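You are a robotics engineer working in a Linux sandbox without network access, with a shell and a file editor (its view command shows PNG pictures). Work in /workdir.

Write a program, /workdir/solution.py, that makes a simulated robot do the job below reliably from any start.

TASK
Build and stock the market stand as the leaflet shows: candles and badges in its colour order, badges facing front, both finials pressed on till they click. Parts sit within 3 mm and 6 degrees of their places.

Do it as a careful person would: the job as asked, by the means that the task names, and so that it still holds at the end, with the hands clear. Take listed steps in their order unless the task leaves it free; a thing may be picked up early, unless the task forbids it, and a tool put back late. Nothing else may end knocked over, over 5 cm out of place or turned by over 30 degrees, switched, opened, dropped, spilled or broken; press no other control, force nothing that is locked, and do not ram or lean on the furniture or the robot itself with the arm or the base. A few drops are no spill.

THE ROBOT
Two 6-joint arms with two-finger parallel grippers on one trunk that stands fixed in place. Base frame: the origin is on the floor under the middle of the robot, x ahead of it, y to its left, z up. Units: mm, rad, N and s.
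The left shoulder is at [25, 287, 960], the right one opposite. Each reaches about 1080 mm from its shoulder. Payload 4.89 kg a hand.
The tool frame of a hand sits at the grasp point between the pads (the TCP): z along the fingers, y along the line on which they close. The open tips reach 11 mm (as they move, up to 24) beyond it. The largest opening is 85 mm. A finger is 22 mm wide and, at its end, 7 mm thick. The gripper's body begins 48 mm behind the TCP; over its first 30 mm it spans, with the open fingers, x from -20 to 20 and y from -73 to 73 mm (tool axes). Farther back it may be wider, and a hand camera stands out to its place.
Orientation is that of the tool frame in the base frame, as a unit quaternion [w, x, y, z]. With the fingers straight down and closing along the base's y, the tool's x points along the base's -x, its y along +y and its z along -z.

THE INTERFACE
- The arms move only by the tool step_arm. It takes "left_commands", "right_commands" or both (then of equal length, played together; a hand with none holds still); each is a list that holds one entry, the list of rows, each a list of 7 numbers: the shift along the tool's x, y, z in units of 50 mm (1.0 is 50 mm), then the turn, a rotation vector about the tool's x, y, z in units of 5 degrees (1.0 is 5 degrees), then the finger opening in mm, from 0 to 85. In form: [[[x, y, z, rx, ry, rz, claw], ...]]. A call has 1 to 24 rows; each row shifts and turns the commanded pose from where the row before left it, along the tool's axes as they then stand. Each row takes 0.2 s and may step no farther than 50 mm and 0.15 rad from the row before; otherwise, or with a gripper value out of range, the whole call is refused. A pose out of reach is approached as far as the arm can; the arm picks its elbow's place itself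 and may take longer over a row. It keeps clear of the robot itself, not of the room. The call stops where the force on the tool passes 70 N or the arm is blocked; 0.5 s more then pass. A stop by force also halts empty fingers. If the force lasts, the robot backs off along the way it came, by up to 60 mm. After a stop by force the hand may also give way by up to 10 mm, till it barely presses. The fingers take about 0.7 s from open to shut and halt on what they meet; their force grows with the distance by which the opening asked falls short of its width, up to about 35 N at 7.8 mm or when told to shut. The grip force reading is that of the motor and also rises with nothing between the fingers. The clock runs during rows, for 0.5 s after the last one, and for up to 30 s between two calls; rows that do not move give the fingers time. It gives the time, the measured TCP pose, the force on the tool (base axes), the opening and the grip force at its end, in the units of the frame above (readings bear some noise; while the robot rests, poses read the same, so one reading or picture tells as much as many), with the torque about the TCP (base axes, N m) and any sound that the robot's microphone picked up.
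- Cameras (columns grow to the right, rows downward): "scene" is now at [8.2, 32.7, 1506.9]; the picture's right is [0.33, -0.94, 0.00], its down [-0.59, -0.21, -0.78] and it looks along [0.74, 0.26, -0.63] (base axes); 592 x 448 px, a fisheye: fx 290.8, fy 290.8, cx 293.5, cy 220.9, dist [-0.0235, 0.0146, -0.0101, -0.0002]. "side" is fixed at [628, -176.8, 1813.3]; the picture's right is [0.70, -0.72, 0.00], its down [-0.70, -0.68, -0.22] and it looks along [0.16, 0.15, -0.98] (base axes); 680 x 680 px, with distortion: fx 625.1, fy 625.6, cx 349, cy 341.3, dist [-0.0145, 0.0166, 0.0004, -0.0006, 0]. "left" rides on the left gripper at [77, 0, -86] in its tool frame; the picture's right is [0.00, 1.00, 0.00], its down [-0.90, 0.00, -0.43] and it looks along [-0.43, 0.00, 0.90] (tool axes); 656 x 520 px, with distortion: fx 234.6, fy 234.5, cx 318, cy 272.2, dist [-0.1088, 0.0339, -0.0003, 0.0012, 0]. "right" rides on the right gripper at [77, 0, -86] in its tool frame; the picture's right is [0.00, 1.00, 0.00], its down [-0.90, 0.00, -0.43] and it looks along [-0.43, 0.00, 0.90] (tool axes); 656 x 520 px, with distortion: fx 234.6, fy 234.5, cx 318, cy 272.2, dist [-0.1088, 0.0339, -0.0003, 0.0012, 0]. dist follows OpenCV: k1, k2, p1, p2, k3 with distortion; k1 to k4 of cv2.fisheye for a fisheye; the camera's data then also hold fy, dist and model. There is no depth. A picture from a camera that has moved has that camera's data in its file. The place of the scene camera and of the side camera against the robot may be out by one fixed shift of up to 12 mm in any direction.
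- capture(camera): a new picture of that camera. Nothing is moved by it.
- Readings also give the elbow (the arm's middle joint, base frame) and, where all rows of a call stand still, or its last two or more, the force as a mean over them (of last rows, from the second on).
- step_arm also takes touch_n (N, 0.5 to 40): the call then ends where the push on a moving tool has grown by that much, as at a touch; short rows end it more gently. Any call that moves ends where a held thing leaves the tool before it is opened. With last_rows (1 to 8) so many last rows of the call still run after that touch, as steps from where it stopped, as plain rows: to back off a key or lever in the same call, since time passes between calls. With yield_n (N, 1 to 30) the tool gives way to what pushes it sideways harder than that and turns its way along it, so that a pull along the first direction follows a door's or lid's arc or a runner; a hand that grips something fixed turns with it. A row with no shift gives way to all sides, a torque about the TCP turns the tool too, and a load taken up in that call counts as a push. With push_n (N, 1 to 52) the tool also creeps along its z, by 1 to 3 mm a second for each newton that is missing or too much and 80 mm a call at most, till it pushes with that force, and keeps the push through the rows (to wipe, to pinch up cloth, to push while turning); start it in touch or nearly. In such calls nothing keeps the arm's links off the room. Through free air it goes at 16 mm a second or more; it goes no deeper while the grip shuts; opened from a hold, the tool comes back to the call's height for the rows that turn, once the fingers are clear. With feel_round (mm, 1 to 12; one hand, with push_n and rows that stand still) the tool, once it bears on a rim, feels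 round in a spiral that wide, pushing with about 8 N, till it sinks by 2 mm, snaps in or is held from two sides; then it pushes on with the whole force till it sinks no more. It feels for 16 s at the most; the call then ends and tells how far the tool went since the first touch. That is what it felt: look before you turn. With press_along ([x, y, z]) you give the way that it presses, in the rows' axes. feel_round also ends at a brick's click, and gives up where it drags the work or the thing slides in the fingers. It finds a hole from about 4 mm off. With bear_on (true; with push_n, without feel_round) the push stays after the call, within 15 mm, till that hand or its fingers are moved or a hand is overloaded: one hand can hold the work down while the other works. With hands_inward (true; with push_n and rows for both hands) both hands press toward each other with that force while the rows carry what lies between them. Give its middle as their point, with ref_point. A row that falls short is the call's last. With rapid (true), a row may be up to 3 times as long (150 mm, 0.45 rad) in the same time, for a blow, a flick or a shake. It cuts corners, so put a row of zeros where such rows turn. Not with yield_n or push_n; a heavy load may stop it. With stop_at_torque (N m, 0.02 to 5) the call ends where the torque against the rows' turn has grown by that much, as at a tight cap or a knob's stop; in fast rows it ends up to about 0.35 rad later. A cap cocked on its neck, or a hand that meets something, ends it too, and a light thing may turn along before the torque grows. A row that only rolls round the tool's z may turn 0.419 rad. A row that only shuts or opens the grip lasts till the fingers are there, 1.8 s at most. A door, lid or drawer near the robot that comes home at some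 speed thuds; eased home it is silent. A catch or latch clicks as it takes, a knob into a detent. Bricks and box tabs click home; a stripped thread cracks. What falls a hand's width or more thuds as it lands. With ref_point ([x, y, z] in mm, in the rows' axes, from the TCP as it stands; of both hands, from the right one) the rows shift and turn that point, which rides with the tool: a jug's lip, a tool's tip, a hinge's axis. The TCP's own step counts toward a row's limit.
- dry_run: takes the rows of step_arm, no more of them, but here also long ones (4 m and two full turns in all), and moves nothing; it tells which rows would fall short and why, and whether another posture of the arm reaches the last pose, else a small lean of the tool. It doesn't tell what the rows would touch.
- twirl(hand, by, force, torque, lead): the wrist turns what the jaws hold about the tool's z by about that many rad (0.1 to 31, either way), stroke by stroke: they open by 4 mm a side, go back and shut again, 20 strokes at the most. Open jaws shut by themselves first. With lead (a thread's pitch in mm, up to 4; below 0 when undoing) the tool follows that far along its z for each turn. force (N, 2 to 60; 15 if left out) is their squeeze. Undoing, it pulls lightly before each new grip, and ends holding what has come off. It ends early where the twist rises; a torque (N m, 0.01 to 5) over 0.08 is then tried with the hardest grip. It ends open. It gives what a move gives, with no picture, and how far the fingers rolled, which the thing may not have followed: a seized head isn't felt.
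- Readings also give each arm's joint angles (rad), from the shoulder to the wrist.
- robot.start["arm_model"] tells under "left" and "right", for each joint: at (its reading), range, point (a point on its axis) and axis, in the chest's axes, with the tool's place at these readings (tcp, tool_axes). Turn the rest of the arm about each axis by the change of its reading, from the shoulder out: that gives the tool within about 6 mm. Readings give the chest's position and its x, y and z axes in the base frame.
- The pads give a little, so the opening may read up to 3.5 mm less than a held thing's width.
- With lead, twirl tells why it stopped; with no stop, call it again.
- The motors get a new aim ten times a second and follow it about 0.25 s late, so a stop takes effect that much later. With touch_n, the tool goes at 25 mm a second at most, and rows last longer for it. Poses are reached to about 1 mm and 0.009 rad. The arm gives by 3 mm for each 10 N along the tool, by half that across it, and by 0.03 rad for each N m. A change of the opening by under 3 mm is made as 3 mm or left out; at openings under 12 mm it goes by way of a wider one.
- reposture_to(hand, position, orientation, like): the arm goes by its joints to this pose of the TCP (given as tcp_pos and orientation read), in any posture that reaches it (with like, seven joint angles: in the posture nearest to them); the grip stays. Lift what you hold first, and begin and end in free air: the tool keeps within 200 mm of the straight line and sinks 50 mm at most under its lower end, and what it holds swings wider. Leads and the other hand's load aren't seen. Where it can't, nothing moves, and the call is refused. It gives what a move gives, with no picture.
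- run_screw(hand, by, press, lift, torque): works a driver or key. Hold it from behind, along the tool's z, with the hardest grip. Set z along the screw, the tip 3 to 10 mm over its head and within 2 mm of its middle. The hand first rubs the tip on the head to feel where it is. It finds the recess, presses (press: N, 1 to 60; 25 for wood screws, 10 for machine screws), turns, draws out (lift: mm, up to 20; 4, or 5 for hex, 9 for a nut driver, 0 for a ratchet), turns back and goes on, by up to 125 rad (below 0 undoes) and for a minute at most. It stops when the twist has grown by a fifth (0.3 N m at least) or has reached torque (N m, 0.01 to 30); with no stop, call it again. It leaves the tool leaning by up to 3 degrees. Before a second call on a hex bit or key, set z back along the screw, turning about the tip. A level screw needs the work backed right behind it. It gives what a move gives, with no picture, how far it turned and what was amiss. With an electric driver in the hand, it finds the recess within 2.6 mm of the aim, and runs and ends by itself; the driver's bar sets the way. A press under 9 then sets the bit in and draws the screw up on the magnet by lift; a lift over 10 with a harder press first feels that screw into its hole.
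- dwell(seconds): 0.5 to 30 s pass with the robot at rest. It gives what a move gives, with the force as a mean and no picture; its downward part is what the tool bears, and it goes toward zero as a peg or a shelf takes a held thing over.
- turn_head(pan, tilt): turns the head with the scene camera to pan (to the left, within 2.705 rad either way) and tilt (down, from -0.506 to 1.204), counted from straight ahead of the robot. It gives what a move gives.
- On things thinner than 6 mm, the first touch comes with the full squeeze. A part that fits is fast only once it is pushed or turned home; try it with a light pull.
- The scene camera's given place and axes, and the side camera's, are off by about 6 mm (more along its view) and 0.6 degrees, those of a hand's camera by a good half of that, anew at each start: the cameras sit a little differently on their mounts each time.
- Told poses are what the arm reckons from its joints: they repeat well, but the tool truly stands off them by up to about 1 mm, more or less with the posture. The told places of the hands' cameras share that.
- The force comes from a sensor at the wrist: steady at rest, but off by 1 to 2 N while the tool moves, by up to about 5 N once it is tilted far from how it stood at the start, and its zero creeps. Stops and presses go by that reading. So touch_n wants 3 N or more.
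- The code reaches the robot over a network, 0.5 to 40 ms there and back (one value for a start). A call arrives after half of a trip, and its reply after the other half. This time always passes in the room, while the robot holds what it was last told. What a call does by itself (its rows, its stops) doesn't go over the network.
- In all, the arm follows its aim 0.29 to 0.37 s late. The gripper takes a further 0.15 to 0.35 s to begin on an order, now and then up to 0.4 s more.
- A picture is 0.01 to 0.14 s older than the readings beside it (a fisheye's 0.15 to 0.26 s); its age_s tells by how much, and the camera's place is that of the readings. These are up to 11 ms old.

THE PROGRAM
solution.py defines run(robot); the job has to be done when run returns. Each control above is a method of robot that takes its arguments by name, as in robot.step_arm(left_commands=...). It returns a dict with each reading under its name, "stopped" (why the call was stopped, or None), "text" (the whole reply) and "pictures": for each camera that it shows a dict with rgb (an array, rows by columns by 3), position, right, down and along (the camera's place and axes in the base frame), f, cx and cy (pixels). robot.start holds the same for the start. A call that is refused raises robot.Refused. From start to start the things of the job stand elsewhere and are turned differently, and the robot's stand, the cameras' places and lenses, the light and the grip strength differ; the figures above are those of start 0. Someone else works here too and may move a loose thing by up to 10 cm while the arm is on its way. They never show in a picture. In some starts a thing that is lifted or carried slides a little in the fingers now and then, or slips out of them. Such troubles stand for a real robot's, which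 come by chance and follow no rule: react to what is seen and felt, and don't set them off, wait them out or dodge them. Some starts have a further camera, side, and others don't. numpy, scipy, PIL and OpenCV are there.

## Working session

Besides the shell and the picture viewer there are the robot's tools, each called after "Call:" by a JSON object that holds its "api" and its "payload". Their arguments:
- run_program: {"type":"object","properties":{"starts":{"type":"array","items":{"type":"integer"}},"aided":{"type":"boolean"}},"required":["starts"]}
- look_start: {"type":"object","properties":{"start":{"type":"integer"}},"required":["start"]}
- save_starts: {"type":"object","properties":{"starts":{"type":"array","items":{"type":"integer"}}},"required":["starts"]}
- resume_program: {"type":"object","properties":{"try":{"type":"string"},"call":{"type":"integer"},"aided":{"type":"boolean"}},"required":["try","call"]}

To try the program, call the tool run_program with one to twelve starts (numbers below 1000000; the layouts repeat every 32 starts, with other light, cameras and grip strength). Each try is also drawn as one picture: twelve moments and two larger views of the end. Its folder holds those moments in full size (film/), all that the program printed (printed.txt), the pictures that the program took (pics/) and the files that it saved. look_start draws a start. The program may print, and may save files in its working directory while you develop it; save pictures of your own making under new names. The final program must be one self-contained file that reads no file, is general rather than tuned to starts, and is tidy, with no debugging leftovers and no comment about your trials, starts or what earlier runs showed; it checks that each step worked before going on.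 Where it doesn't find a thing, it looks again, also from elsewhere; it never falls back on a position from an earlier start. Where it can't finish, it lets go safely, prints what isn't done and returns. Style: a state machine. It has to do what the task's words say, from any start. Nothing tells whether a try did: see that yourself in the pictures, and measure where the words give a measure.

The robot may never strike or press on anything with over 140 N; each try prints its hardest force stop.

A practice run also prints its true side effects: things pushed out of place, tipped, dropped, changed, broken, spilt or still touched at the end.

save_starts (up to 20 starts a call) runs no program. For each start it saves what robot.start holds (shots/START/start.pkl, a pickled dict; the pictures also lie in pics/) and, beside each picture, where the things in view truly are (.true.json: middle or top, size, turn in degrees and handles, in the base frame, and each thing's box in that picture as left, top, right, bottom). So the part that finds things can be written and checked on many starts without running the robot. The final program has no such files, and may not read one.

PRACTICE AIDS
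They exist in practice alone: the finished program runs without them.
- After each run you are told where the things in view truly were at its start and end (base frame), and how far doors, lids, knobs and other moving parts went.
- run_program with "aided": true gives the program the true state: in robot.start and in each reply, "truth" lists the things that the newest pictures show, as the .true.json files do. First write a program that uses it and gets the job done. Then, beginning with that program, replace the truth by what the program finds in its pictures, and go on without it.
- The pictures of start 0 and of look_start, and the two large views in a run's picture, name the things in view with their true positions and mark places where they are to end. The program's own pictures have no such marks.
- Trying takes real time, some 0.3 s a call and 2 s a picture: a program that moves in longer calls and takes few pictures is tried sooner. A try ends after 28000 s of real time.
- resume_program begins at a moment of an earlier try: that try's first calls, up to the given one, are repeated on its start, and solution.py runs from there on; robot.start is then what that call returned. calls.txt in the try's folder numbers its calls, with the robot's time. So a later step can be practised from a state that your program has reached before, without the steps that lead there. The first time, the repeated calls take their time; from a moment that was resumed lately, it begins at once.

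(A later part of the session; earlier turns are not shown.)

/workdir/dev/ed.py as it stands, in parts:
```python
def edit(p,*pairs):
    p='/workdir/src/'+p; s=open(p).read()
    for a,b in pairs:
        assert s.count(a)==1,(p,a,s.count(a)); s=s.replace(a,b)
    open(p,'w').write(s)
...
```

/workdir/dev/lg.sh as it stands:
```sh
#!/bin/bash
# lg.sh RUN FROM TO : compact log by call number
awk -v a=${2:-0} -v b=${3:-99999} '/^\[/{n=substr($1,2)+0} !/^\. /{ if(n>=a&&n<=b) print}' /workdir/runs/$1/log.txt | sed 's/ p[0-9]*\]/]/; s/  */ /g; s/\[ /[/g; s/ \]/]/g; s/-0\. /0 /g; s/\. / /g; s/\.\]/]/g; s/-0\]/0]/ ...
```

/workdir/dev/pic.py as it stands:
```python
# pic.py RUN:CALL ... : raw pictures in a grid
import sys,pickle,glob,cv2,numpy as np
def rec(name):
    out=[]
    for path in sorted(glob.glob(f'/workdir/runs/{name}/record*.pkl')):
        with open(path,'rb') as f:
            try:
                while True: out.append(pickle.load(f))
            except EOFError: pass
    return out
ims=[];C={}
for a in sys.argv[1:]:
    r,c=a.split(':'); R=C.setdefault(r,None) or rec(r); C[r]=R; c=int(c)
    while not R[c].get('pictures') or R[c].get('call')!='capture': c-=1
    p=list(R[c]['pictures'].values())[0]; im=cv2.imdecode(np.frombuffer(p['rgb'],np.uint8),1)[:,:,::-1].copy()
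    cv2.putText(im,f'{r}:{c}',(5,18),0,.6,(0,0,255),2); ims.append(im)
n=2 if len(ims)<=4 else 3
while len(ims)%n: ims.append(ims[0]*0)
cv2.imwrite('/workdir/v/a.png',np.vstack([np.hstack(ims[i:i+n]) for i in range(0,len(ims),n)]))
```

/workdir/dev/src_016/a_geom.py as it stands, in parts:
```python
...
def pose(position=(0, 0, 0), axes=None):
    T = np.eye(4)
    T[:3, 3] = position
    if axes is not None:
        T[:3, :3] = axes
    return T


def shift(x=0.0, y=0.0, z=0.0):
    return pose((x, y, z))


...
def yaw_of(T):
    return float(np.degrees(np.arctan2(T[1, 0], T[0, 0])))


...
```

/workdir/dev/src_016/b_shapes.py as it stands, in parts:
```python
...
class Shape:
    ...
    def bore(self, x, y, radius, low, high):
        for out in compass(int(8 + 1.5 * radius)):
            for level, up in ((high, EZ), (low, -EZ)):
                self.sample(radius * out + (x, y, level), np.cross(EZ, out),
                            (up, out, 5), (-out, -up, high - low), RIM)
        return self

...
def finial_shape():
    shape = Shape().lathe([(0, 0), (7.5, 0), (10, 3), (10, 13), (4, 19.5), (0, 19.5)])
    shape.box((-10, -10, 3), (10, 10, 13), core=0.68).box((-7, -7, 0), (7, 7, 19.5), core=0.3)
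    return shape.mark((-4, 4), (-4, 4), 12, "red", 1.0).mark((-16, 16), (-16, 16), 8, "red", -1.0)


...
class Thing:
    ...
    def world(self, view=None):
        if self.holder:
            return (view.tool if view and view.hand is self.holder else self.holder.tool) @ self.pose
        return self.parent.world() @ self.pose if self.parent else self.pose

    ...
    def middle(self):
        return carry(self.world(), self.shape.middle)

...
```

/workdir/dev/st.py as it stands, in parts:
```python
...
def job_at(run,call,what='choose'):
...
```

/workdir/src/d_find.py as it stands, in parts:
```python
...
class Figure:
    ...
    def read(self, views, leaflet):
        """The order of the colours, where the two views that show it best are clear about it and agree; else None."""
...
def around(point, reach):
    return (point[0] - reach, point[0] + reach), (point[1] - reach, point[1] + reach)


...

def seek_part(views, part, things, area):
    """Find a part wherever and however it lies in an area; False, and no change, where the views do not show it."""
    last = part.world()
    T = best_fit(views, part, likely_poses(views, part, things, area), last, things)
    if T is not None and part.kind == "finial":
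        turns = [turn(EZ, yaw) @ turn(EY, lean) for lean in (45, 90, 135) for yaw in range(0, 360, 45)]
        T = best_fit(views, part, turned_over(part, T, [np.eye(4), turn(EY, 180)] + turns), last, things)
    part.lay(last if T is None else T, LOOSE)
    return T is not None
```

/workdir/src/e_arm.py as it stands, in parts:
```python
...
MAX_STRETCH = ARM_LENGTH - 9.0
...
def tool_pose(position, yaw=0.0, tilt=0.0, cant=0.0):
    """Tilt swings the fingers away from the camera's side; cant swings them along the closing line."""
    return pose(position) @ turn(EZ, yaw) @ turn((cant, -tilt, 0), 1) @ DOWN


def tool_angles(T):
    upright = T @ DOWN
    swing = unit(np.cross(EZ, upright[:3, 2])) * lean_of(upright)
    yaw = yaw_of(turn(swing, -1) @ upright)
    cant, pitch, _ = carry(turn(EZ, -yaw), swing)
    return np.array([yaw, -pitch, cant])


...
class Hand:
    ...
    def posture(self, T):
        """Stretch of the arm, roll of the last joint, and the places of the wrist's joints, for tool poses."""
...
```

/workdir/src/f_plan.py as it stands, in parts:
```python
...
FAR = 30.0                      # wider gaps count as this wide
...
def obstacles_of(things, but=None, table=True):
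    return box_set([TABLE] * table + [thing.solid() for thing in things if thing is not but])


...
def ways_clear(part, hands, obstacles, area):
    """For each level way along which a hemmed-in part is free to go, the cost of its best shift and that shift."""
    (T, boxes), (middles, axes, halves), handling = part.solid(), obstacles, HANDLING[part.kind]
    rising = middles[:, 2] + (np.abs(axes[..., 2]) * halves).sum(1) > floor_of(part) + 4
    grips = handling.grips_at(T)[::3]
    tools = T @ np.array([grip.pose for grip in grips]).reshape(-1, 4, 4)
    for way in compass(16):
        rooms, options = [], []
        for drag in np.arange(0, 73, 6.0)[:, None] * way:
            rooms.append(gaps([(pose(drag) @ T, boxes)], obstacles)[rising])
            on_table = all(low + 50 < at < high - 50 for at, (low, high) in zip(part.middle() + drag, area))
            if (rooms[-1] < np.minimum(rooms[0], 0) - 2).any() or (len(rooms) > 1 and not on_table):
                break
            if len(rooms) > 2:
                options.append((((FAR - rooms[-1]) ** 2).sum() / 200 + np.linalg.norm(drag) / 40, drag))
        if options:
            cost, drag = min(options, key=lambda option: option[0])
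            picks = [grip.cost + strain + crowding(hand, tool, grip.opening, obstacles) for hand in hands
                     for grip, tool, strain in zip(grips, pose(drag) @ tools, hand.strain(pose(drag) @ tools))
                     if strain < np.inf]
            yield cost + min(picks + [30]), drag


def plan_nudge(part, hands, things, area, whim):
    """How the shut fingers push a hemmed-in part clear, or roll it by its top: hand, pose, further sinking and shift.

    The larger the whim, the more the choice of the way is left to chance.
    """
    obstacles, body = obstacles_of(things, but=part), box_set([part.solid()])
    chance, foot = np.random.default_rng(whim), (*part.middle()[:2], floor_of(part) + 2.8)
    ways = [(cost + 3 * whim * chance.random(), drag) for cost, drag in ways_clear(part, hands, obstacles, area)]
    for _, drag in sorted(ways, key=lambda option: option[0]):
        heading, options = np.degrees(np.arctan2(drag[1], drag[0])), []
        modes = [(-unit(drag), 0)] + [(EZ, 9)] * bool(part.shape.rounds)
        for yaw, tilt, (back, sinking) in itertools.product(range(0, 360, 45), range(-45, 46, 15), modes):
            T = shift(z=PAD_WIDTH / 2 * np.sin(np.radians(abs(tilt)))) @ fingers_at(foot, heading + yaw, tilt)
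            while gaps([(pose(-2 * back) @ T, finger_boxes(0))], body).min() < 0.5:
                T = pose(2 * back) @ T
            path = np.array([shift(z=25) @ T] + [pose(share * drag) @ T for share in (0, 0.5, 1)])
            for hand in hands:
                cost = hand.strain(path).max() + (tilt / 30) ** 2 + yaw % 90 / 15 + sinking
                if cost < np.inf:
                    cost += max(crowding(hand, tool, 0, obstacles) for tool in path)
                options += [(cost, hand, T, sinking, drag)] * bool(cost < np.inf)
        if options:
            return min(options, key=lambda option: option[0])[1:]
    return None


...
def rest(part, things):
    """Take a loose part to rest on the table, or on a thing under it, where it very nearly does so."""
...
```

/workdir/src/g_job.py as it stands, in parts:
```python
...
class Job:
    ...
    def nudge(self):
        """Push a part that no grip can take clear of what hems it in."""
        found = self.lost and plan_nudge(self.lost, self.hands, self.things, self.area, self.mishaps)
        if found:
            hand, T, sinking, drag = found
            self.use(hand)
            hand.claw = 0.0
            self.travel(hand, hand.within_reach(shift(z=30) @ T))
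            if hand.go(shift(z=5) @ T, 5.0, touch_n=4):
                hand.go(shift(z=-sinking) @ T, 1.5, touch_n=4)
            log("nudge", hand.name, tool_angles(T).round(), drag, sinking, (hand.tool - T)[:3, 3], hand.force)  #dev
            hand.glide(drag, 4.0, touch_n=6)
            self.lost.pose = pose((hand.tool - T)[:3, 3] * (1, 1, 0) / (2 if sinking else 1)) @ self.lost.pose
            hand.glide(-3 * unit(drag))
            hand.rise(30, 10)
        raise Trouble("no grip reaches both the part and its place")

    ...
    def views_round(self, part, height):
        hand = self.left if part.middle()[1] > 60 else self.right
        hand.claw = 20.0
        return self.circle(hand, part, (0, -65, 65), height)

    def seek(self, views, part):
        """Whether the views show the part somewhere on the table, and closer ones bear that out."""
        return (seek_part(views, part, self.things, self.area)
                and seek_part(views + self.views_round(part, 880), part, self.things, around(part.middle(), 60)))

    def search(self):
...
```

View /workdir/v/a.png

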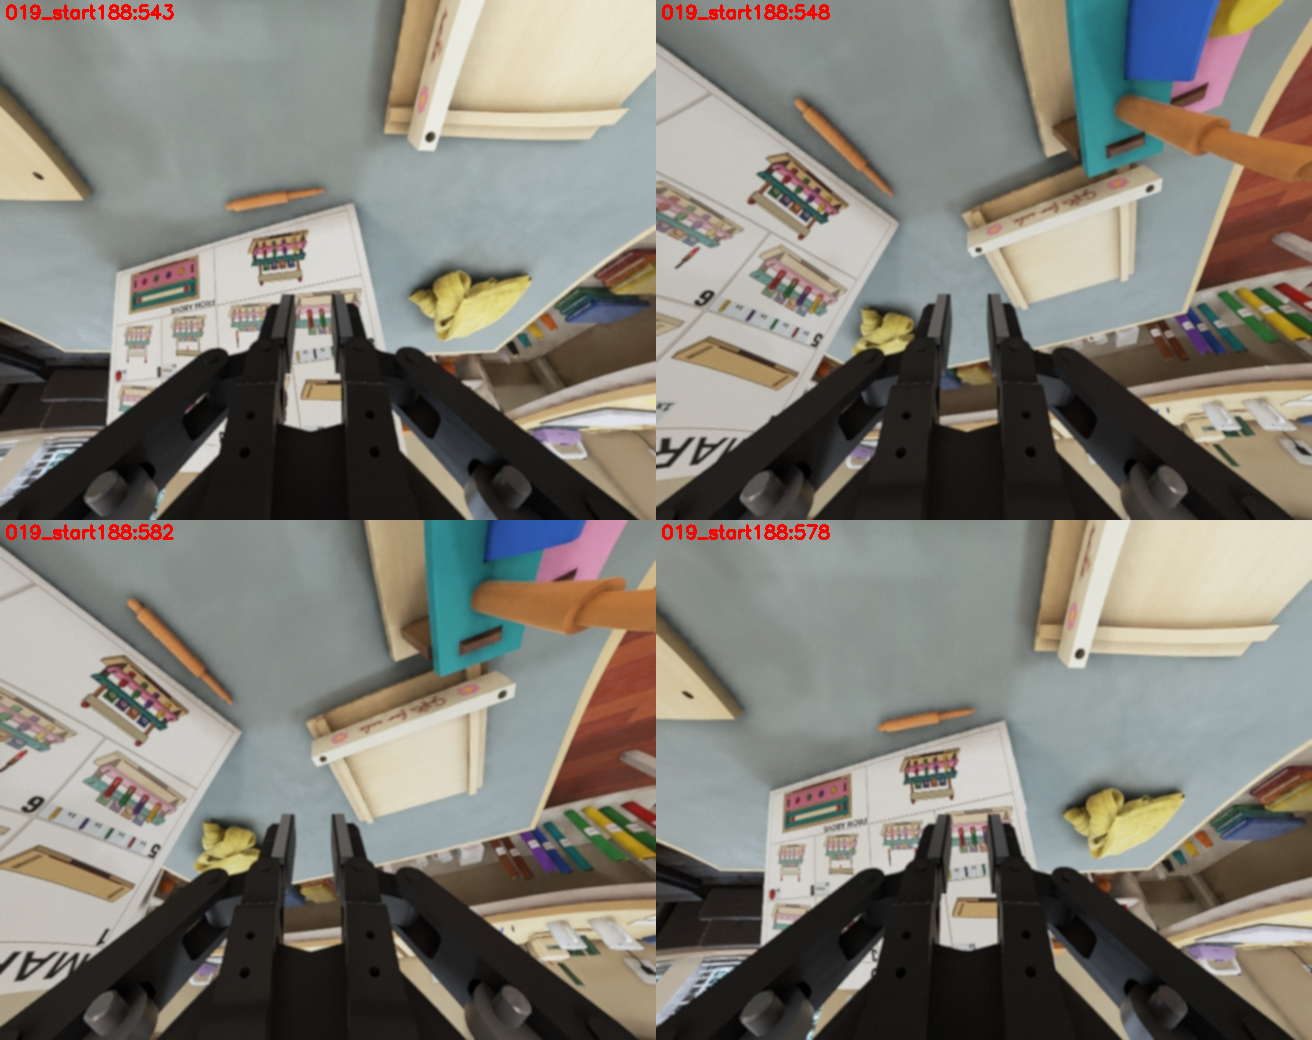

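```bash
cd /workdir && cat dev/states.py; time python dev/states.py 019_start188 2>&1 | tail -5; cat > /tmp/n1.py <<'EOF'
exec(open('/workdir/dev/st.py').read())
J,part=job_at('019_start188',527)
part=[p for p in J.parts if p.kind=='post' and not p.parent][0]
print(J.area, part.middle(), J.leaflet.pose[:3,3], yaw_of(J.leaflet.pose))
rest(part,J.things)
for c,d in ways_clear(part,J.hands,obstacles_of(J.things,but=part),J.area): print(round(c,1),d.round())
EOF
python /tmp/n1.py
```

```text
# states.py RUN...: replay runs with their own code; dump the world at each choose that has a loose part, and at each seek_part
import sys,pickle,os,numpy as np
for run in sys.argv[1:]:
    if os.path.exists(f'/workdir/dev/st/{run}.pkl'): continue
    G={'__name__':'sol'}; exec(compile(open(f'/workdir/runs/{run}/solution.py').read(),'sol','exec'),G)
    G['OFFLINE']=1; G['log']=lambda *a,**k:None; G['print']=lambda *a,**k:None
    V=G['View']; init=V.__init__
    def vinit(s,*a): init(s,*a); s.call=G['CLOCK']['calls']
    V.__init__=vinit
    J=G['Job']; job=G['DropJob' if G.get('DROPS') else 'Job'](G['Recorder'](None,G['load_record'](run))); out=[]
    def dump(what,part,views=()):
        T=job.things
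        out.append(dict(what=what,call=G['CLOCK']['calls'],part=T.index(part),
            things=[(t.kind,t.colour,t.pose,T.index(t.parent) if t.parent else None,t.holder.name if t.holder else None,t.pivot,t.play,t.home,job.tray_places.get(t)) for t in T],
            steps=[(str(s),s.place,T.index(s.part) if s.part else None) for s in job.steps],area=getattr(job,'area',None),
            views=[(v.call,v.hand.name,v.opening,v.wobble) for v in views],hands={h.name:(h.mount,h.gain,h.tool) for h in job.hands}))
    ch=J.choose
    def choose(s):
        if G['CLOCK']['calls']>1500: raise SystemError
        step=next((t for t in s.steps if not t.part),None)
        loose=[p for p in s.parts_for(step) if not p.parent] if step else []
        if loose or (step and s.mishaps and s.parts_for(step)): dump('choose',(loose or s.parts_for(step))[0])
        return ch(s)
    J.choose=choose; sp=G['seek_part']
    def seek(views,part,*a): dump('seek',part,views); return sp(views,part,*a)
    G['seek_part']=seek
    try: job.run()
    except SystemError as e: pass
    pickle.dump((out,job.room_at(G['level_grid'](*G['WORK_AREA'],G['CELL'],740.))),open(f'/workdir/dev/st/{run}.pkl','wb')); print(run,len(out),G['CLOCK'],flush=True)
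019_start188 17 {'calls': 645, 't': 1023.1, 'pics': 146}
[(np.float64(628.0), np.float64(1276.0)), (np.float64(-564.0), np.float64(664.0))] [1037.3  110.6  747. ] [1111.2    9.6  739.6] -72.49271881125476
31.5 [12.  0.  0.]
31.5 [11.  5.  0.]
31.3 [8. 8. 0.]
31.0 [ 5. 11.  0.]
30.6 [ 0. 12.  0.]
30.3 [-5. 11.  0.]
30.3 [-8.  8.  0.]
30.3 [-11.   5.   0.]
30.3 [-12.   0.   0.]
30.3 [-11.  -5.   0.]
30.3 [-8. -8.  0.]
30.3 [ -5. -11.   0.]
30.3 [ -0. -12.   0.]
30.4 [  5. -11.   0.]
30.7 [ 8. -8.  0.]
31.1 [11. -5.  0.]
real	2m1.240s
user	2m6.900s
sys	0m0.807s
```

```bash
cd /workdir && grep -n "TROUBLE" runs/019_start189/log.txt; bash dev/lg.sh 019_start189 650 800 | cut -c1-160 | head -70
```

```text
422:[521 711s p101] TROUBLE insert the part does not go in
464:[592 804s p110] TROUBLE descend the finial is not where it was
611:[709 1011s p137] TROUBLE grasp the fingers did not close on the part
625:[731 1045s p143] TROUBLE grasp the fingers did not close on the part
639:[755 1084s p149] TROUBLE grasp the fingers did not close on the part
[667 943s] search [697.7 218.8 747.5] 1.0 (123, 132)
[667 943s] == red finial left [0 61 0] 8.2 base
[673 955s] spot [-0.5 0.4 -0.1 -0.9 2 0] 0.58 (28, 48) 0.97
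[675 957s] at grip [1.7 0.1 -0.5] stopped in row 2 (left hand): the force on the tool changed by as much as was asked
[676 959s] grasp 19.2 [-0.3 -0.5 -0.6] [1.3 0 1]
[677 959s] draw -0.1 [-0.2 0.1 -0.4]
[687 975s] show [-0.1 0.6 0.4 -0.1 16 0.1] [(22, 29), (9, 11)] [-0.2 -0.2 0.1]
[700 995s] search [711.9 218.8 747.8] 1.0 (129, 144)
[700 995s] == red finial left [0 58 0] 4.4 base
[706 1007s] spot [-3.1 -0.6 -0.3 -5.6 6.6 0.3] 0.85 (41, 48) 1.0
[709 1011s] grasp 23.2 [0.3 -0.4 -0.1] [0.2 -0.3 0.1]
[709 1011s] TROUBLE grasp the fingers did not close on the part
[715 1019s] again base [757.9 -5.7 740] -95.1 [-1.1 0.6 0 0 0 0.1] 1 0.89
[722 1029s] search [710.4 220.4 747.8] 1.0 (128, 144)
[722 1029s] == red finial left [0 55 0] 4.9 base
[728 1041s] spot [4.7 1.6 1.2 4.1 -27.8 0.7] 0.83 (40, 48) 1.0
[731 1045s] grasp 23.2 [0 -0.2 0.5] [-0.1 -0.3 0.7]
[731 1045s] TROUBLE grasp the fingers did not close on the part
[737 1054s] again base [757.9 -5.5 740] -95.1 [-0.2 0 0 0 0 0] 1 0.95
[745 1066s] search [707.3 222.2 748.4] 1.0 (116, 134)
[745 1066s] == red finial left [180 -50 0] 2.5 base
[752 1081s] spot [-3.3 -0.2 7.2 -0.2 -4.6 0] 0.76 (28, 37) 0.93
[755 1084s] grasp 0.0 [2.9 0.4 8.1] [-0.7 -0.8 0.2]
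[755 1084s] TROUBLE grasp the fingers did not close on the part
[760 1095s] again base [758 -5.9 740] -95.1 [0.5 0.1 0 0 0 0] 1 0.94
[767 1106s] search [705.9 217.9 745.4] 1.0 (110, 132)
[774 1123s] found [703.3 217.6 749.7] [-0.8 0.6 0.1] [0.6 0.7 0.3]
[774 1123s] == red finial left [180 -50 0] 1.8 base
[783 1148s] grasp 19.2 [-0.6 0.1 -0.2] [-0.4 0.1 -0.5]
[792 1161s] show [-0.1 -0.9 0.7 0 -3.1 -0.2] [(29, 30), (26, 26)] [0.1 0.4 0.1]
[795 1166s] sight part [0 -0.1 -0.1 0 0 0] (27, 30) root [-0.5 -0.5 0.1] 0.97
[797 1168s] sight part [0 0 0.1 0 0 0] (27, 30) root [-0.1 0.3 0] 0.77
```

```bash
cd /workdir && bash dev/lg.sh 019_start189 575 652 | cut -c1-160 | head -40; grep -c snap runs/019*/log.txt; python dev/pic.py 019_start189:588 019_start189:592 019_start189:706 019_start189:752
```

```text
[579 786s] sink 9 [1.2 0.8 0.8] TOUCH [0 0.5 2.3]
[583 790s] verify [0.1 0.8 0 0.1 0.1 -0.2] (124, 128) 0.99
[583 790s] == red finial right [0 24 0] 1.9 base
[592 804s] TROUBLE descend the finial is not where it was
[597 810s] again base [757.9 -6.1 740] -95.1 [0.5 -0.2 0 0 0 0.2] 1 0.95
[599 813s] again tray [883.3 -312.4 740] -93.1 [-0.1 0 0 0 0 0] 1 1.0
[606 824s] search [918.5 -224.2 765.5] 0.0 (0, 113)
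[613 840s] found [985.2 -261 761.1] [0 0 -1] [0 -1 0]
[613 840s] == red finial right [0 24 0] 1.9 base
[622 860s] grasp 20.0 [0.4 -0.6 0] [-0.2 0 0.2]
[627 868s] sight part [-1 -0.2 0.7 0 0.4 0] (30, 30) root [0.8 -0.3 -0.1] 0.85
[629 870s] sight part [0.1 0 0 0 -0.1 0] (30, 30) root [0.2 0.1 0] 0.84
[634 876s] > heard: snap
[634 876s] sink 9 [0.6 -0.1 0.5] TOUCH [0.5 -0.1 -0.2]
[638 880s] verify [0 -0.5 -0.3 -0.4 -0.2 0] (46, 48) 1.0
[638 880s] == red finial right [-180 116 0] 7.3 [691.6 215.1 750]
[648 906s] grasp 19.6 [0.4 -0.3 -0.4] [-0.8 0 0.5]
runs/019_start180/log.txt:2
runs/019_start181/log.txt:2
runs/019_start182/log.txt:2
runs/019_start183/log.txt:2
runs/019_start184/log.txt:2
runs/019_start185/log.txt:2
runs/019_start186/log.txt:2
runs/019_start187/log.txt:2
runs/019_start188/log.txt:0
runs/019_start189/log.txt:2
runs/019_start190/log.txt:2
runs/019_start191/log.txt:2
```

View /workdir/v/a.png

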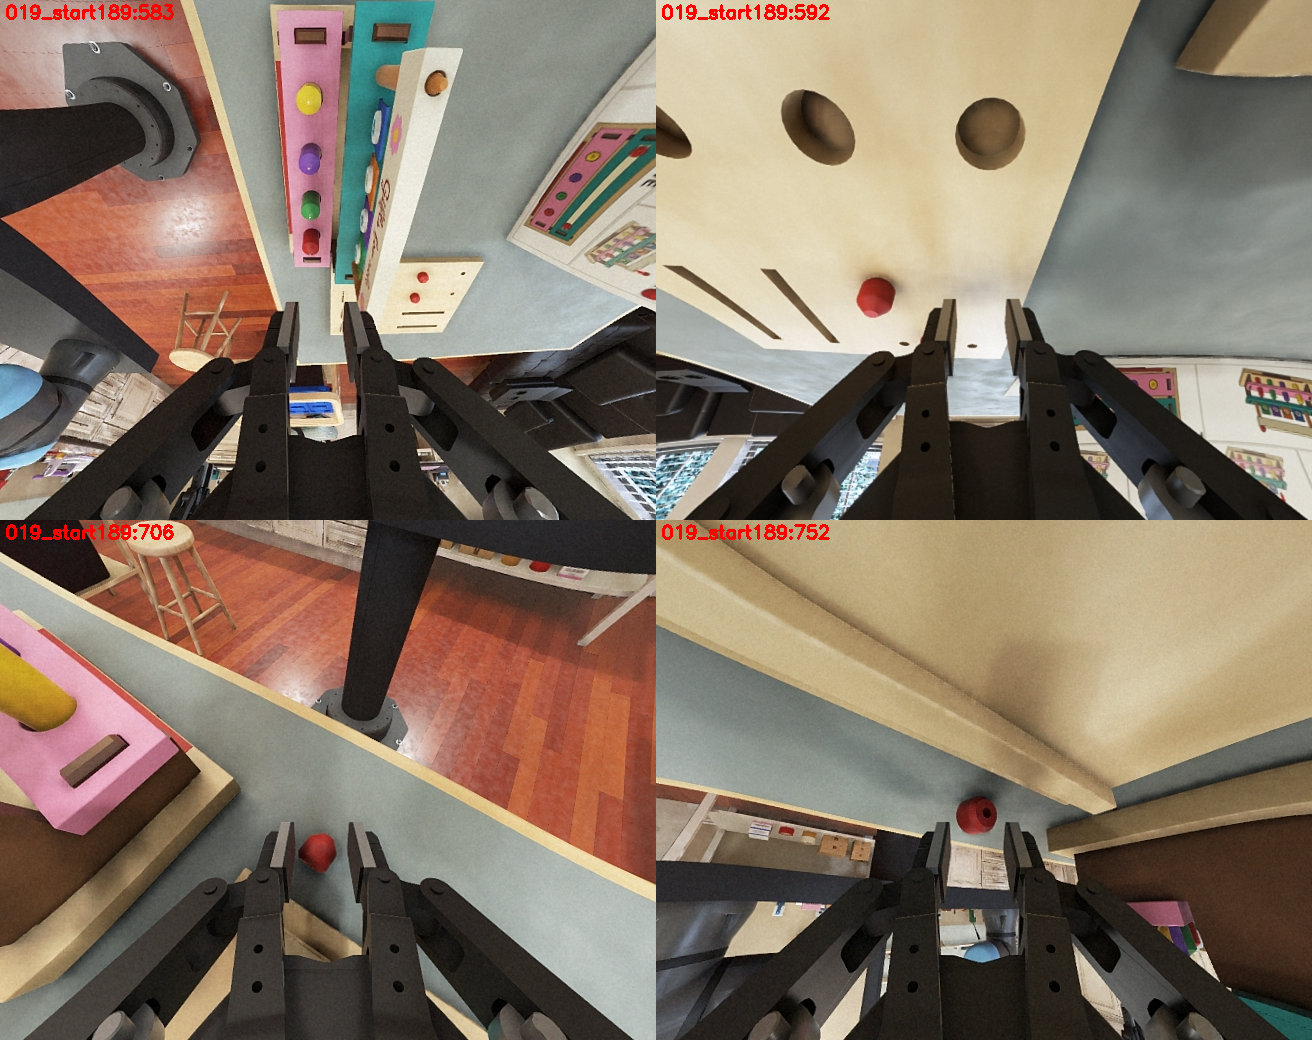

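```bash
cd /workdir && grep -a "seek" runs/019_start189/log.txt | grep -a "\[613\|\[606" | sed 's/  */ /g' | cut -c1-150 | awk 'NR<=10 || (NR>36 && NR<=50)'; python dev/pic.py 019_start189:601 019_start189:606 019_start189:609 019_start189:613
```

```text
. [606 824s p115] seek [ 983.7 -261.8 764.2] [-0.3 -0.5 -0.8] [-0.9 0.1 0.3] (127, 134) 101 1.0 7.8
. [606 824s p115] seek [ 985.4 -260.5 765.7] [0.3 0.3 0.9] [ 1. -0.1 -0.3] (114, 120) 97 0.99 3.9
. [606 824s p115] seek [ 984.4 -260.6 762.4] [-0.3 0.1 -0.9] [0.3 0.9 0. ] (121, 122) 111 1.0 8.5
. [606 824s p115] seek [ 985.7 -261.2 764.8] [ 0.2 -0.1 1. ] [-0.3 -0.9 -0. ] (114, 114) 106 1.0 3.5
. [606 824s p115] seek [ 984.9 -260.7 763.1] [ 0.2 0. -1. ] [0.9 0.4 0.2] (106, 106) 102 1.0 8.6
. [606 824s p115] seek [ 984. -260.8 766.9] [-0.3 0. 1. ] [-0.9 -0.4 -0.2] (97, 98) 90 1.0 3.6
. [606 824s p115] seek [ 918.5 -224.2 752.7] [-0. -0. 1.] [-0. 1. 0.] (0, 60) -30 0.0 0.0
. [606 824s p115] seek [ 918.5 -224.2 765.7] [-0. -0. 1.] [-0. 1. 0.] (0, 113) -56 0.0 0.0
. [606 824s p115] seek [ 672. -144. 749.8] [0. 0. 1.] [0. 1. 0.] (0, 22) -11 0.0 10.4
. [606 824s p115] seek [ 696. -224. 749.8] [0. 0. 1.] [0. 1. 0.] (0, 25) -12 0.0 8.9
. [606 824s p115] seek [ 984.8 -261.7 763.8] [ 0.3 -0.4 -0.9] [1. 0.1 0.2] (94, 104) 73 1.0 7.9
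. [606 824s p115] seek [ 986.6 -262.1 761.9] [ 0.6 -0.5 -0.6] [0.7 0.8 0.1] (111, 118) 96 1.0 7.0
. [613 840s p118] seek [ 985.5 -260.7 765.4] [0.3 0.1 0.9] [ 0.4 0.9 -0.3] (226, 234) 196 1.0 5.8
. [613 840s p118] seek [ 984.4 -261.2 762.2] [-0.3 -0.2 -0.9] [-0.4 -0.9 0.3] (222, 232) 192 1.0 0.6
. [613 840s p118] seek [ 984.2 -261.7 762.8] [-0.3 -0.4 -0.9] [-0.9 0.2 0.3] (228, 250) 190 1.0 1.1
. [613 840s p118] seek [ 985.2 -260.4 765.7] [0.2 0.3 0.9] [ 1. -0.2 -0.2] (215, 234) 179 1.0 5.4
. [613 840s p118] seek [ 984.6 -260.7 761.9] [-0.2 0.1 -1. ] [0.5 0.9 0. ] (232, 236) 206 1.0 0.4
. [613 840s p118] seek [ 985.5 -261.3 765.3] [ 0.3 -0.2 0.9] [-0.5 -0.9 -0. ] (232, 240) 204 1.0 6.0
. [613 840s p118] seek [ 984.7 -260.9 734. ] [-0.4 0.1 -0.9] [-0. -1. -0.1] (0, 0) 0 0.0 0.0
. [613 840s p118] seek [ 985.4 -261. 760.7] [ 0. -0. -1.] [-0. -1. -0.] (228, 228) 225 1.0 0.9
. [613 840s p118] seek [1024.7 -304.9 749.8] [0. 0. 1.] [0. 1. 0.] (0, 50) -25 0.0 7.5
. [613 840s p118] seek [1024.7 -284.9 749.8] [0. 0. 1.] [0. 1. 0.] (0, 42) -21 0.0 7.0
. [613 840s p118] seek [ 985.1 -261. 764.8] [-0. 0. 1.] [ 0. 1. -0.] (227, 227) 224 1.0 5.3
. [613 840s p118] seek [ 924.7 -320.9 765.8] [0. 0. 1.] [0. 1. 0.] (0, 203) -102 0.0 8.7
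```

View /workdir/v/a.png

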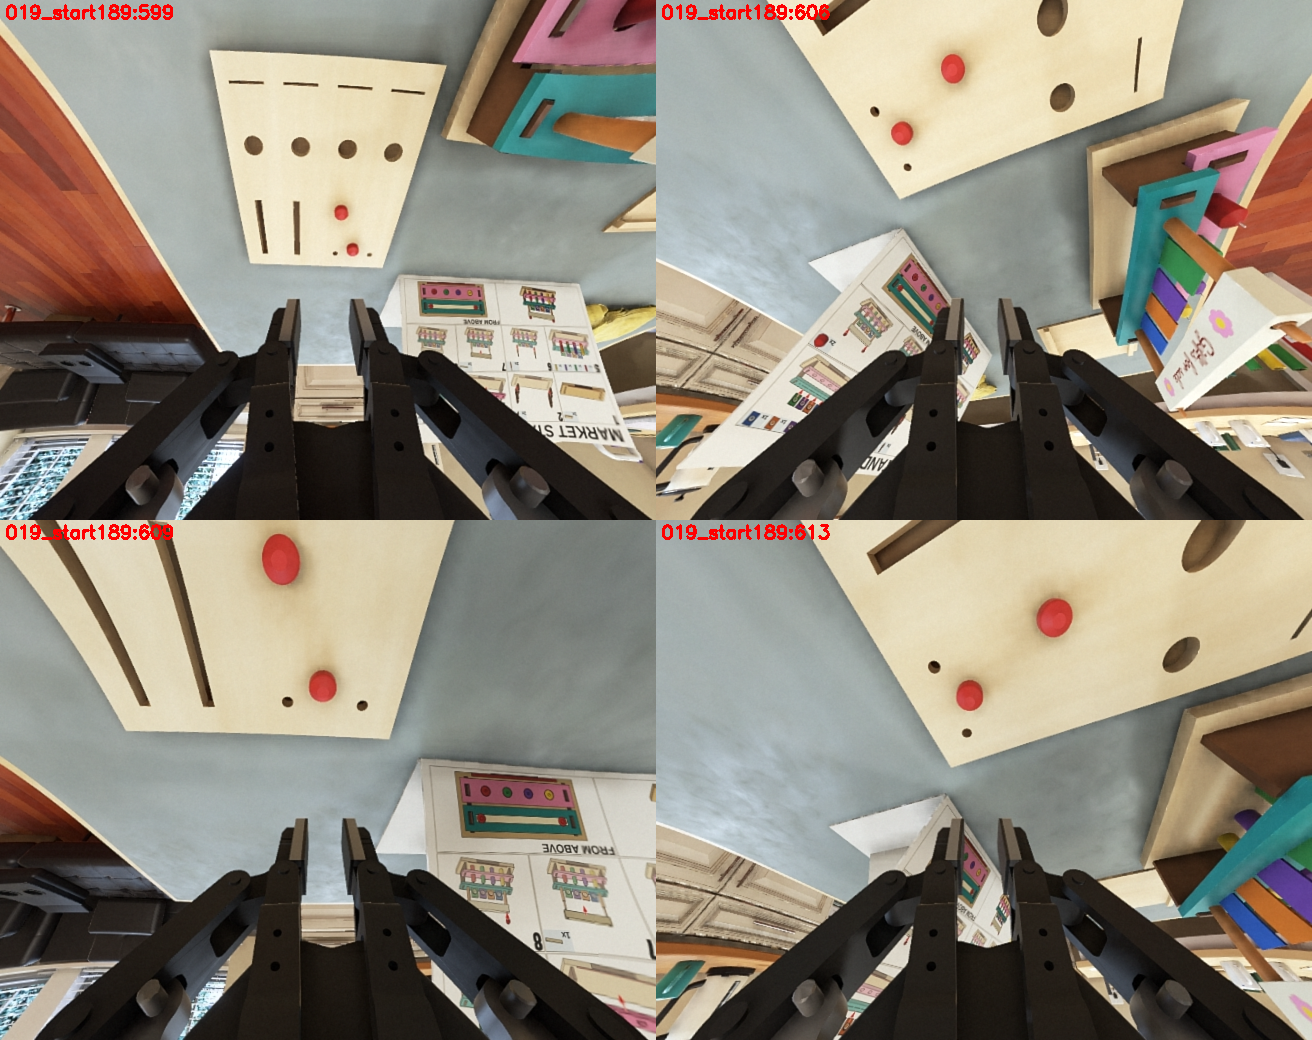

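```bash
cd /workdir && cat > /tmp/e2.py <<'EOF'
exec(open('dev/ed.py').read())
edit('b_shapes.py',
("""(10, 13), (4, 19.5), (0, 19.5)])
""","""(10, 13), (4, 19.5), (0, 19.5)]).bore(0, 0, 2.9, 0, 10)
"""))
edit('d_find.py',
('''def seek_part(views, part, things, area):
    """Find a part wherever and however it lies in an area; False, and no change, where the views do not show it."""
    last = part.world()
''','''def seek_part(views, part, last, things, area):
    """Find a part, last known at the pose last, however it lies in an area; False where the views do not show it."""
'''))
edit('g_job.py',
('''        return (seek_part(views, part, self.things, self.area)
                and seek_part(views + self.views_round(part, 880), part, self.things, around(part.middle(), 60)))
''','''        last = part.world()
        return (seek_part(views, part, last, self.things, self.area)
                and seek_part(views + self.views_round(part, 880), part, last, self.things, around(part.middle(), 60)))
'''),
('''"""Push a part that no grip can take clear of what hems it in."""''','''"""Push a part that no grip can take clear of what hems it in, or nearer to the robot."""'''))
edit('f_plan.py',
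('''    """For each level way along which a hemmed-in part is free to go, the cost of its best shift and that shift."""''',
 '''    """For each level way along which a part is free to go, the cost of its best shift and that shift."""'''),
('''                options.append((((FAR - rooms[-1]) ** 2).sum() / 200 + np.linalg.norm(drag) / 40, drag))
''','''                stretch = min(hand.posture(tool_pose(part.middle() + drag))[0] for hand in hands)
                cost = ((FAR - rooms[-1]) ** 2).sum() / 200 + max(stretch - MAX_STRETCH, 0) / 8
                options.append((cost + np.linalg.norm(drag) / 40, drag))
'''),
('''"""How the shut fingers push a hemmed-in part clear, or roll it by its top: hand, pose, further sinking and shift.''',
 '''"""How the shut fingers push a part to a better place, or roll it by its top: hand, pose, further sinking, shift.'''))
EOF
python /tmp/e2.py; cat >> /tmp/n1.py <<'EOF'
for whim in (0,1,2,4):
    t=time.time(); n=plan_nudge(part,J.hands,J.things,J.area,whim)
    print(whim, n and (n[0].name, tool_angles(n[1]).round(), n[1][:3,3].round(), n[2], n[3].round()), round(time.time()-t,1))
EOF
python /tmp/n1.py; ls dev/st | tr '\n' ' '
```

```text
[(np.float64(628.0), np.float64(1276.0)), (np.float64(-564.0), np.float64(664.0))] [1037.3  110.6  747. ] [1111.2    9.6  739.6] -72.49271881125476
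46.5 [12.  0.  0.]
46.3 [11.  5.  0.]
45.6 [8. 8. 0.]
44.7 [ 5. 11.  0.]
43.7 [ 0. 12.  0.]
39.7 [-28.  67.   0.]
11.0 [-51.  51.   0.]
9.4 [-67.  28.   0.]
9.8 [-72.   0.   0.]
12.1 [-67. -28.   0.]
18.0 [-51. -51.   0.]
43.8 [ -5. -11.   0.]
44.4 [ -0. -12.   0.]
45.0 [  5. -11.   0.]
45.7 [ 8. -8.  0.]
46.2 [11. -5.  0.]
0 ('left', array([135., -30.,  -0.]), array([1029.,  191.,  769.]), 0, array([ -0., -12.,   0.])) 4.0
1 ('left', array([135., -30.,  -0.]), array([1029.,  191.,  769.]), 0, array([ -0., -12.,   0.])) 3.4
2 ('left', array([135., -30.,  -0.]), array([1029.,  191.,  769.]), 0, array([ -0., -12.,   0.])) 3.7
4 ('left', array([135., -30.,  -0.]), array([1029.,  191.,  769.]), 0, array([ -0., -12.,   0.])) 3.5
015_start152.pkl 015_start153.pkl 015_start154.pkl 015_start155.pkl 015_start156.pkl 015_start157.pkl 017_start161.pkl 017_start162.pkl 017_start163.pkl 017_start164.pkl 019_start188.pkl 
```

```bash
cd /workdir && for r in 182 186 189; do echo $r; awk '/== cream sign/{f=1} /== red finial/{f=0} f' runs/019_start$r/log.txt | grep -v '^\. ' | sed 's/ p[0-9]*\]/]/; s/  */ /g; s/\[ /[/g; s/ \]/]/g; s/-0\. /0 /g; s/\. / /g; s/\.\]/]/g; s/-0\]/0]/g' | cut -c1-120 | grep -v "again\|draw"; done
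```

```text
182
[456 665s] == cream sign left [0 8 0] 0.0 base
[468 683s] grasp 16.0 [-0.2 0.1 -0.2] [0.1 0.2 -0.2]
[472 689s] sight part [0.6 1.8 3.7 -0.2 -0.7 -0.2] (56, 66) root [-0.2 0 0.1] 0.71
[474 696s] sink 8 [1 4.4 44.5] TOUCH [-0.3 0 1.6]
[475 696s] sight part [0.1 -0.2 -1.3 0 -0.8 -0.2] (50, 66) root [-0.1 0.3 0.1] 0.81
[475 696s] gauge [-0.2 0 1.3 0 0.4 0] off [0.6 3.8 46 0.1 -0.3 0] (46, 66)
[479 701s] sink 9 [-0.3 0.3 42.9] [-0.3 0.1 3.3]
[482 704s] sink 9 [-0.3 -0.7 42.9] [-0.3 0.2 3.5]
[484 706s] sink 9 [0.7 0.6 42.9] [0 -0.6 3.1]
[487 710s] sink 9 [0 0.3 43] [0.2 -0.1 2.6]
[490 713s] sink 9 [0.1 -0.6 42.9] [0.1 0.2 2.6]
[493 716s] sink 9 [-1.9 -0.4 42.9] [0.3 0.1 3]
[496 721s] sink 9 [1.3 0.3 32.8] [0.3 0 4.6]
[499 724s] sink 9 [-1.1 1.1 33.9] [0.1 0.4 2.6]
[499 724s] TROUBLE insert the part does not go in
[512 740s] show [-1.6 0.1 -3.4 0.5 3.3 0.1] [(58, 66), (150, 154)] [-0.2 -0.1 -0.3]
[515 743s] sight part [0.1 0 -0.1 0 -0.1 0] (50, 66) root [0.3 -0.6 -0.1] 0.89
[517 750s] sink 8 [0.6 4.1 46] TOUCH [0 0.6 1.7]
[518 750s] sight part [-0.1 0 0.4 0 0.5 -0.2] (58, 66) root [-0.3 0.1 0.1] 0.87
[518 750s] gauge [0 -0.1 0.1 0.1 0.1 -0.2] off [1.2 3.6 46 0.2 0 -0.5] (56, 66)
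[524 758s] sink 9 [-0.4 0.6 34.4] [-0.5 0.6 4.5]
[527 762s] sink 9 [0.2 -0.4 34.6] [-0.3 0.6 4.3]
[531 769s] sink 9 [0.8 -0.1 0.7] TOUCH [-0.4 0.7 2.2]
[535 773s] verify [0.3 -0.1 -0.1 -0.1 0.1 -0.3] (116, 117) 0.99
186
[463 655s] == cream sign left [0 16 0] 0.7 base
[475 672s] grasp 16.0 [-0.3 -0.1 0.6] [-0.1 0 -0.2]
[479 680s] sight part [0.1 -0.1 0.5 0 0 0] (68, 68) root [-0.9 -0.3 -0.1] 0.79
[481 685s] sink 8 [-0.2 4.7 46.6] TOUCH [0.3 -0.4 1.7]
[482 685s] sight part [0.1 0 0.6 0 0 0] (69, 69) root [0.1 -0.2 0.1] 0.88
[482 685s] gauge [1.2 0.1 -0.4 0 0.1 0] off [0.9 4.7 46.1 0.4 0.1 0] (67, 67)
[485 689s] sink 9 [1.1 0.4 43.4] [0.4 0.2 3.3]
[488 692s] sink 9 [0.7 0.1 43.3] [0.2 0 3.6]
[491 695s] sink 9 [0.2 0.6 43.2] [0.7 0.4 2.7]
[495 700s] sink 9 [-0.2 0 37.3] [0.6 -0.7 7.4]
[498 704s] sink 9 [-0.9 -0.4 37.2] [0.8 -0.7 7.5]
[501 707s] sink 9 [1 -0.2 37.4] [0.5 -0.4 9.4]
[504 710s] sink 9 [-1.8 0.2 37.3] [0.5 -0.3 10]
[507 713s] sink 9 [0.1 -1.4 37.3] [0.8 0 9.9]
[507 713s] TROUBLE insert the part does not go in
[521 732s] show [0.9 0.8 -3.8 1.5 -4.8 0] [(65, 65), (160, 163)] [0.4 0.7 -0.5]
[524 738s] sight part [0 0 0 0 0 0.1] (61, 66) root [-0.3 0.1 -0.1] 0.87
[526 744s] sink 8 [-0.3 5.1 46.2] TOUCH [0 0.4 1.6]
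[527 744s] sight part [0 0 0.2 0 0 0] (66, 66) root [-0.1 -0.6 0] 0.9
[527 744s] gauge [0.2 0 -0.2 0 0 0] off [0.2 6.7 46 -0.1 0 0.2] (66, 66)
[532 751s] sink 9 [-0.3 0 37.2] TOUCH [0.3 0.3 1.8]
[534 753s] sink 9 [1.1 0.4 37.2] [0.4 0.1 7.9]
[537 756s] sink 9 [0.1 0.1 37.1] [0.4 -0.4 9.9]
[540 759s] sink 9 [-1 0.2 37.3] [0.8 -0.9 10.4]
[543 762s] sink 9 [0.7 -0.7 37.1] [0.9 0.2 11.2]
[546 766s] sink 9 [0.2 1.7 37.2] [0.5 0.1 11.5]
[549 768s] sink 9 [-1.5 -0.4 37] [0.9 0 12.4]
[552 772s] sink 9 [-0.3 -1.1 37.1] [1 0.4 12.3]
[556 778s] sink 8 [-0.4 3.9 40.6] [0.9 -0.4 5.2]
[557 778s] sight part [0 0.4 0 -0.1 0 0.2] (45, 50) root [-0.2 -0.2 0] 0.87
[557 778s] gauge [0.2 0.5 5.7 -0.1 -0.4 0.3] off [0 4.2 46 -0.3 0 0] (46, 50)
[561 784s] sink 9 [-0.3 1.3 43.6] [1.4 -0.4 3.3]
[566 792s] sink 9 [1.7 0.3 6.4] TOUCH [0.7 -0.1 1.7]
[570 796s] verify [-0.2 0.1 0.2 0.2 0.2 0] (121, 124) 0.99
[575 808s] on top left [-15 0 0] [1.3 -0.4 -0.3] [-0.2 -1.4 1.1]
[576 810s] press 10 [1.3 -0.5 -0.5] [-0.5 -1.4 10.8]
[580 813s] verify [-0.8 1 0 0.3 0.1 0.1] (136, 144) 0.96
189
[476 655s] == cream sign left [0 16 0] 0.2 base
[488 672s] grasp 16.0 [0.1 0.1 0] [-0.9 0.6 0.6]
[492 678s] sight part [-0.1 0.8 -0.3 -0.1 0.9 0] (59, 73) root [0.1 0.1 -0.3] 0.84
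[494 684s] sink 8 [0.3 4.8 45.7] TOUCH [-0.1 0.1 2.1]
[495 684s] sight part [-0.3 0.1 -0.2 0 0.6 0] (61, 71) root [-0.7 0.6 0.1] 0.89
[495 684s] gauge [0.3 0.1 0.7 0 -0.7 0] off [1 4.6 46 0 0 0.3] (54, 66)
[500 690s] sink 9 [-0.1 0.3 37.1] [0.5 0.4 7.8]
[503 693s] sink 9 [0.1 -1.1 37.3] [0.6 0.2 7.8]
[506 696s] sink 9 [1.3 0.1 34.4] [0.2 0.1 5.1]
[509 699s] sink 9 [-1.1 -0.2 34.3] [0.2 0.2 3.7]
[512 702s] sink 9 [0.3 0.3 34.2] [0.4 -0.1 3.4]
[515 705s] sink 9 [-1.7 0.8 34.3] [-0.2 -0.3 3.3]
[518 708s] sink 9 [0.8 -0.2 34] [-0.2 0 3.3]
[521 711s] sink 9 [-0.7 0.9 33.9] [0.3 0 4]
[521 711s] TROUBLE insert the part does not go in
[535 730s] show [-0.7 0.3 0.1 0.5 1.5 -0.2] [(65, 75), (140, 149)] [0 0.8 0.1]
[538 734s] sight part [0 0.1 0.2 0 0.2 0.1] (63, 75) root [-0.1 0.2 -0.2] 0.84
[540 740s] sink 8 [0.9 3.7 46.6] TOUCH [0.7 0.1 1.8]
[541 740s] sight part [0 0 0.4 0 -0.1 0] (64, 75) root [0.1 0.2 -0.1] 0.89
[541 740s] gauge [0 0.1 -0.2 0 0 0] off [0 4 46 -0.3 0 0.2] (63, 75)
[547 747s] sink 9 [0.1 0.8 37.3] [0.2 -0.1 7.6]
[550 750s] sink 9 [0.1 -0.2 37.2] [0.7 -0.1 9.4]
[553 753s] sink 9 [-0.9 0.4 37.4] [0.4 -0.2 10.1]
[556 756s] sink 9 [0.7 0.1 37.4] TOUCH [0.5 0.3 1.6]
[559 760s] sink 9 [-0.8 -0.6 37.3] TOUCH [0.5 0.6 1.6]
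[562 763s] sink 9 [1.4 0.1 35] [0.5 0 4.5]
[565 766s] sink 9 [0.7 -1 35.2] [0.2 0.1 4.4]
[568 770s] sink 9 [-1.6 0.1 37.4] [0.5 -0.1 7.8]
[572 776s] sink 8 [-1.1 3.6 46.4] TOUCH [0.2 0.3 1.9]
[573 776s] sight part [0 0 0.4 0 -0.2 0] (61, 73) root [0 0 0.1] 0.88
[573 776s] gauge [0.2 0 0.1 0 -0.4 0] off [-1.5 3.9 46 0.1 0 0.2] (62, 73)
[579 786s] sink 9 [1.2 0.8 0.8] TOUCH [0 0.5 2.3]
[583 790s] verify [0.1 0.8 0 0.1 0.1 -0.2] (124, 128) 0.99
```

```bash
cd /workdir && cat dev/ins.py; python dev/ins.py sign '01[46-9]*' | cut -c1-200 | tail -50
```

```text
# insertion statistics: per kind, number of hops till success; prints long sequences
import re,sys,glob,numpy as np,collections
H=collections.defaultdict(list); seqs=[]
num=lambda s:[float(x) for x in re.findall(r'-?\d+\.?\d*',s)]
for run in sys.argv[2:]:
  for f in sorted(glob.glob(f'/workdir/runs/{run}/log.txt')):
    cur=None
    for l in open(f):
        l=re.sub(r'^(\. )?\[(\d+) \S+ \S+\] ',r'\2 ',l.strip()); c,_,l=l.partition(' ')
        if l.startswith('=='):
            w=l.split(); kind=' '.join(w[2:w.index('left') if 'left' in w else w.index('right')])
            cur=dict(run=f.split('/')[-2],call=c,kind=kind,tilt=num(l)[1],ev=[],ok=False,root=w[-1]); seqs.append(cur)
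        elif cur and l.startswith('sink 9'):
            v=num(l)
            if 'TOUCH' in l or v[-1]>2.2: cur['ev'].append(v[1:4])
        elif cur and l.startswith('gauge'): cur['ev'].append('g')
        elif cur and l.startswith('verify'): cur['ok']=True; cur=None
for s in seqs:
    n=sum(e!='g' for e in s['ev'])
    if n: H[s['kind']].append(n)
for k,v in H.items(): print(k,len(v),sorted(collections.Counter(v).items()))
for s in seqs:
    n=sum(e!='g' for e in s['ev'])
    if s['kind'] in sys.argv[1].split(',') and n>1: print(s['run'],s['call'],s['kind'],s['tilt'],s['ok'],' '.join('|' if e=='g' else f'({e[0]:.1f} {e[1]:.1f} {e[2]:.1f})' for e in s['ev'][1:])[:330])
side 80 [(1, 74), (2, 3), (7, 1), (11, 1), (36, 1)]
candle shelf 40 [(1, 40)]
badge shelf 40 [(1, 38), (3, 1), (4, 1)]
badge 162 [(1, 86), (2, 29), (3, 18), (4, 5), (5, 7), (6, 4), (7, 4), (8, 3), (9, 2), (12, 1), (13, 1), (15, 1), (16, 1)]
candle 122 [(1, 116), (2, 2), (3, 1), (9, 2), (134, 1)]
post 61 [(1, 53), (2, 2), (3, 1), (4, 2), (6, 1), (7, 1), (93, 1)]
sign 28 [(1, 12), (2, 3), (3, 2), (4, 2), (5, 2), (7, 1), (9, 1), (11, 1), (13, 1), (17, 2), (18, 1)]
finial 56 [(1, 53), (3, 1), (5, 1), (6, 1)]
014_start144 1103 sign 8.0 True (-0.4 -1.0 33.5) (-0.5 -0.0 33.8) (0.4 -0.0 33.7) (1.0 0.0 0.6)
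014_start145 1051 sign 8.0 True (0.3 -0.6 34.3) (-1.1 0.3 -0.1)
014_start147 954 sign 32.0 True (-0.7 -0.2 33.4) (-0.4 0.5 33.8) (0.4 -0.2 33.7) (0.2 0.9 33.6) (1.2 0.7 33.9) (0.7 0.0 33.7) (-2.6 -0.4 33.8) (-0.4 -0.8 33.5) | (0.2 -0.4 34.8) (-0.7 -0.3 34.9) (-0.2
018_start168 476 sign 8.0 True (0.3 0.2 37.0) (-0.9 0.8 36.9) (-0.2 -0.3 37.0) (1.4 0.1 37.2) (-1.4 -0.5 37.0) (1.1 -0.6 36.8) (1.0 1.5 36.8) (0.6 -1.2 36.8) | (0.7 0.2 0.3)
018_start170 523 sign 8.0 True (-0.2 0.3 33.2) (1.8 -0.4 27.5) | (0.8 -0.1 42.9) (-0.5 -0.1 42.3) (0.3 -0.1 4.3)
018_start171 474 sign 16.0 True (0.2 -0.5 34.3) (-1.0 0.4 36.5) (-0.1 0.6 36.3) (1.3 0.6 -0.3)
018_start173 454 sign 8.0 True (-0.2 0.9 36.9) (0.2 -0.2 36.7) (-0.6 -1.1 36.8) (-0.3 0.5 37.0) (1.0 0.4 0.3)
018_start175 502 sign 3.0 True (1.4 0.3 34.4) (-0.7 0.3 36.8) (0.8 -0.1 36.7) (-0.6 -0.6 35.5) (0.6 1.4 37.1) (0.4 0.1 37.0) (-0.6 0.0 34.9) (1.1 -0.3 36.8) | (-1.1 0.7 36.8) (0.3 -1.0 36.8) (-2.2 -0.
018_start176 486 sign 8.0 True (0.9 0.1 34.1) (-0.4 0.3 33.4) (-0.2 -0.8 -0.0)
019_start182 456 sign 8.0 True (-0.3 0.3 42.9) (-0.3 -0.7 42.9) (0.7 0.6 42.9) (-0.0 0.3 43.0) (0.1 -0.6 42.9) (-1.9 -0.4 42.9) (1.3 0.3 32.8) (-1.1 1.1 33.9) | (-0.4 0.6 34.4) (0.2 -0.4 34.6) (0.8 -0
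019_start183 445 sign 16.0 True (0.2 0.1 37.2) (-1.3 0.2 34.5) (0.5 -0.6 0.4)
019_start186 463 sign 16.0 True (1.1 0.4 43.4) (0.7 0.1 43.3) (0.2 0.6 43.2) (-0.2 0.0 37.3) (-0.9 -0.4 37.2) (1.0 -0.2 37.4) (-1.8 0.2 37.3) (0.1 -1.4 37.3) | (-0.3 -0.0 37.2) (1.1 0.4 37.2) (0.1 0.1
019_start187 475 sign 8.0 True (-0.5 0.2 34.7) (0.1 -0.3 34.7) (1.9 -0.1 36.9) (0.7 -0.3 36.9) (0.8 0.8 36.9) (-1.6 0.1 37.4) (0.6 -0.6 0.2)
019_start189 476 sign 16.0 True (-0.1 0.3 37.1) (0.1 -1.1 37.3) (1.3 0.1 34.4) (-1.1 -0.2 34.3) (0.3 0.3 34.2) (-1.7 0.8 34.3) (0.8 -0.2 34.0) (-0.7 0.9 33.9) | (0.1 0.8 37.3) (0.1 -0.2 37.2) (-0.9 0.
019_start190 598 sign 8.0 True (-0.1 -0.0 33.2) (1.7 0.0 0.3)
019_start191 458 sign 8.0 True (-0.2 -0.4 35.0) (0.8 0.2 0.1)
```

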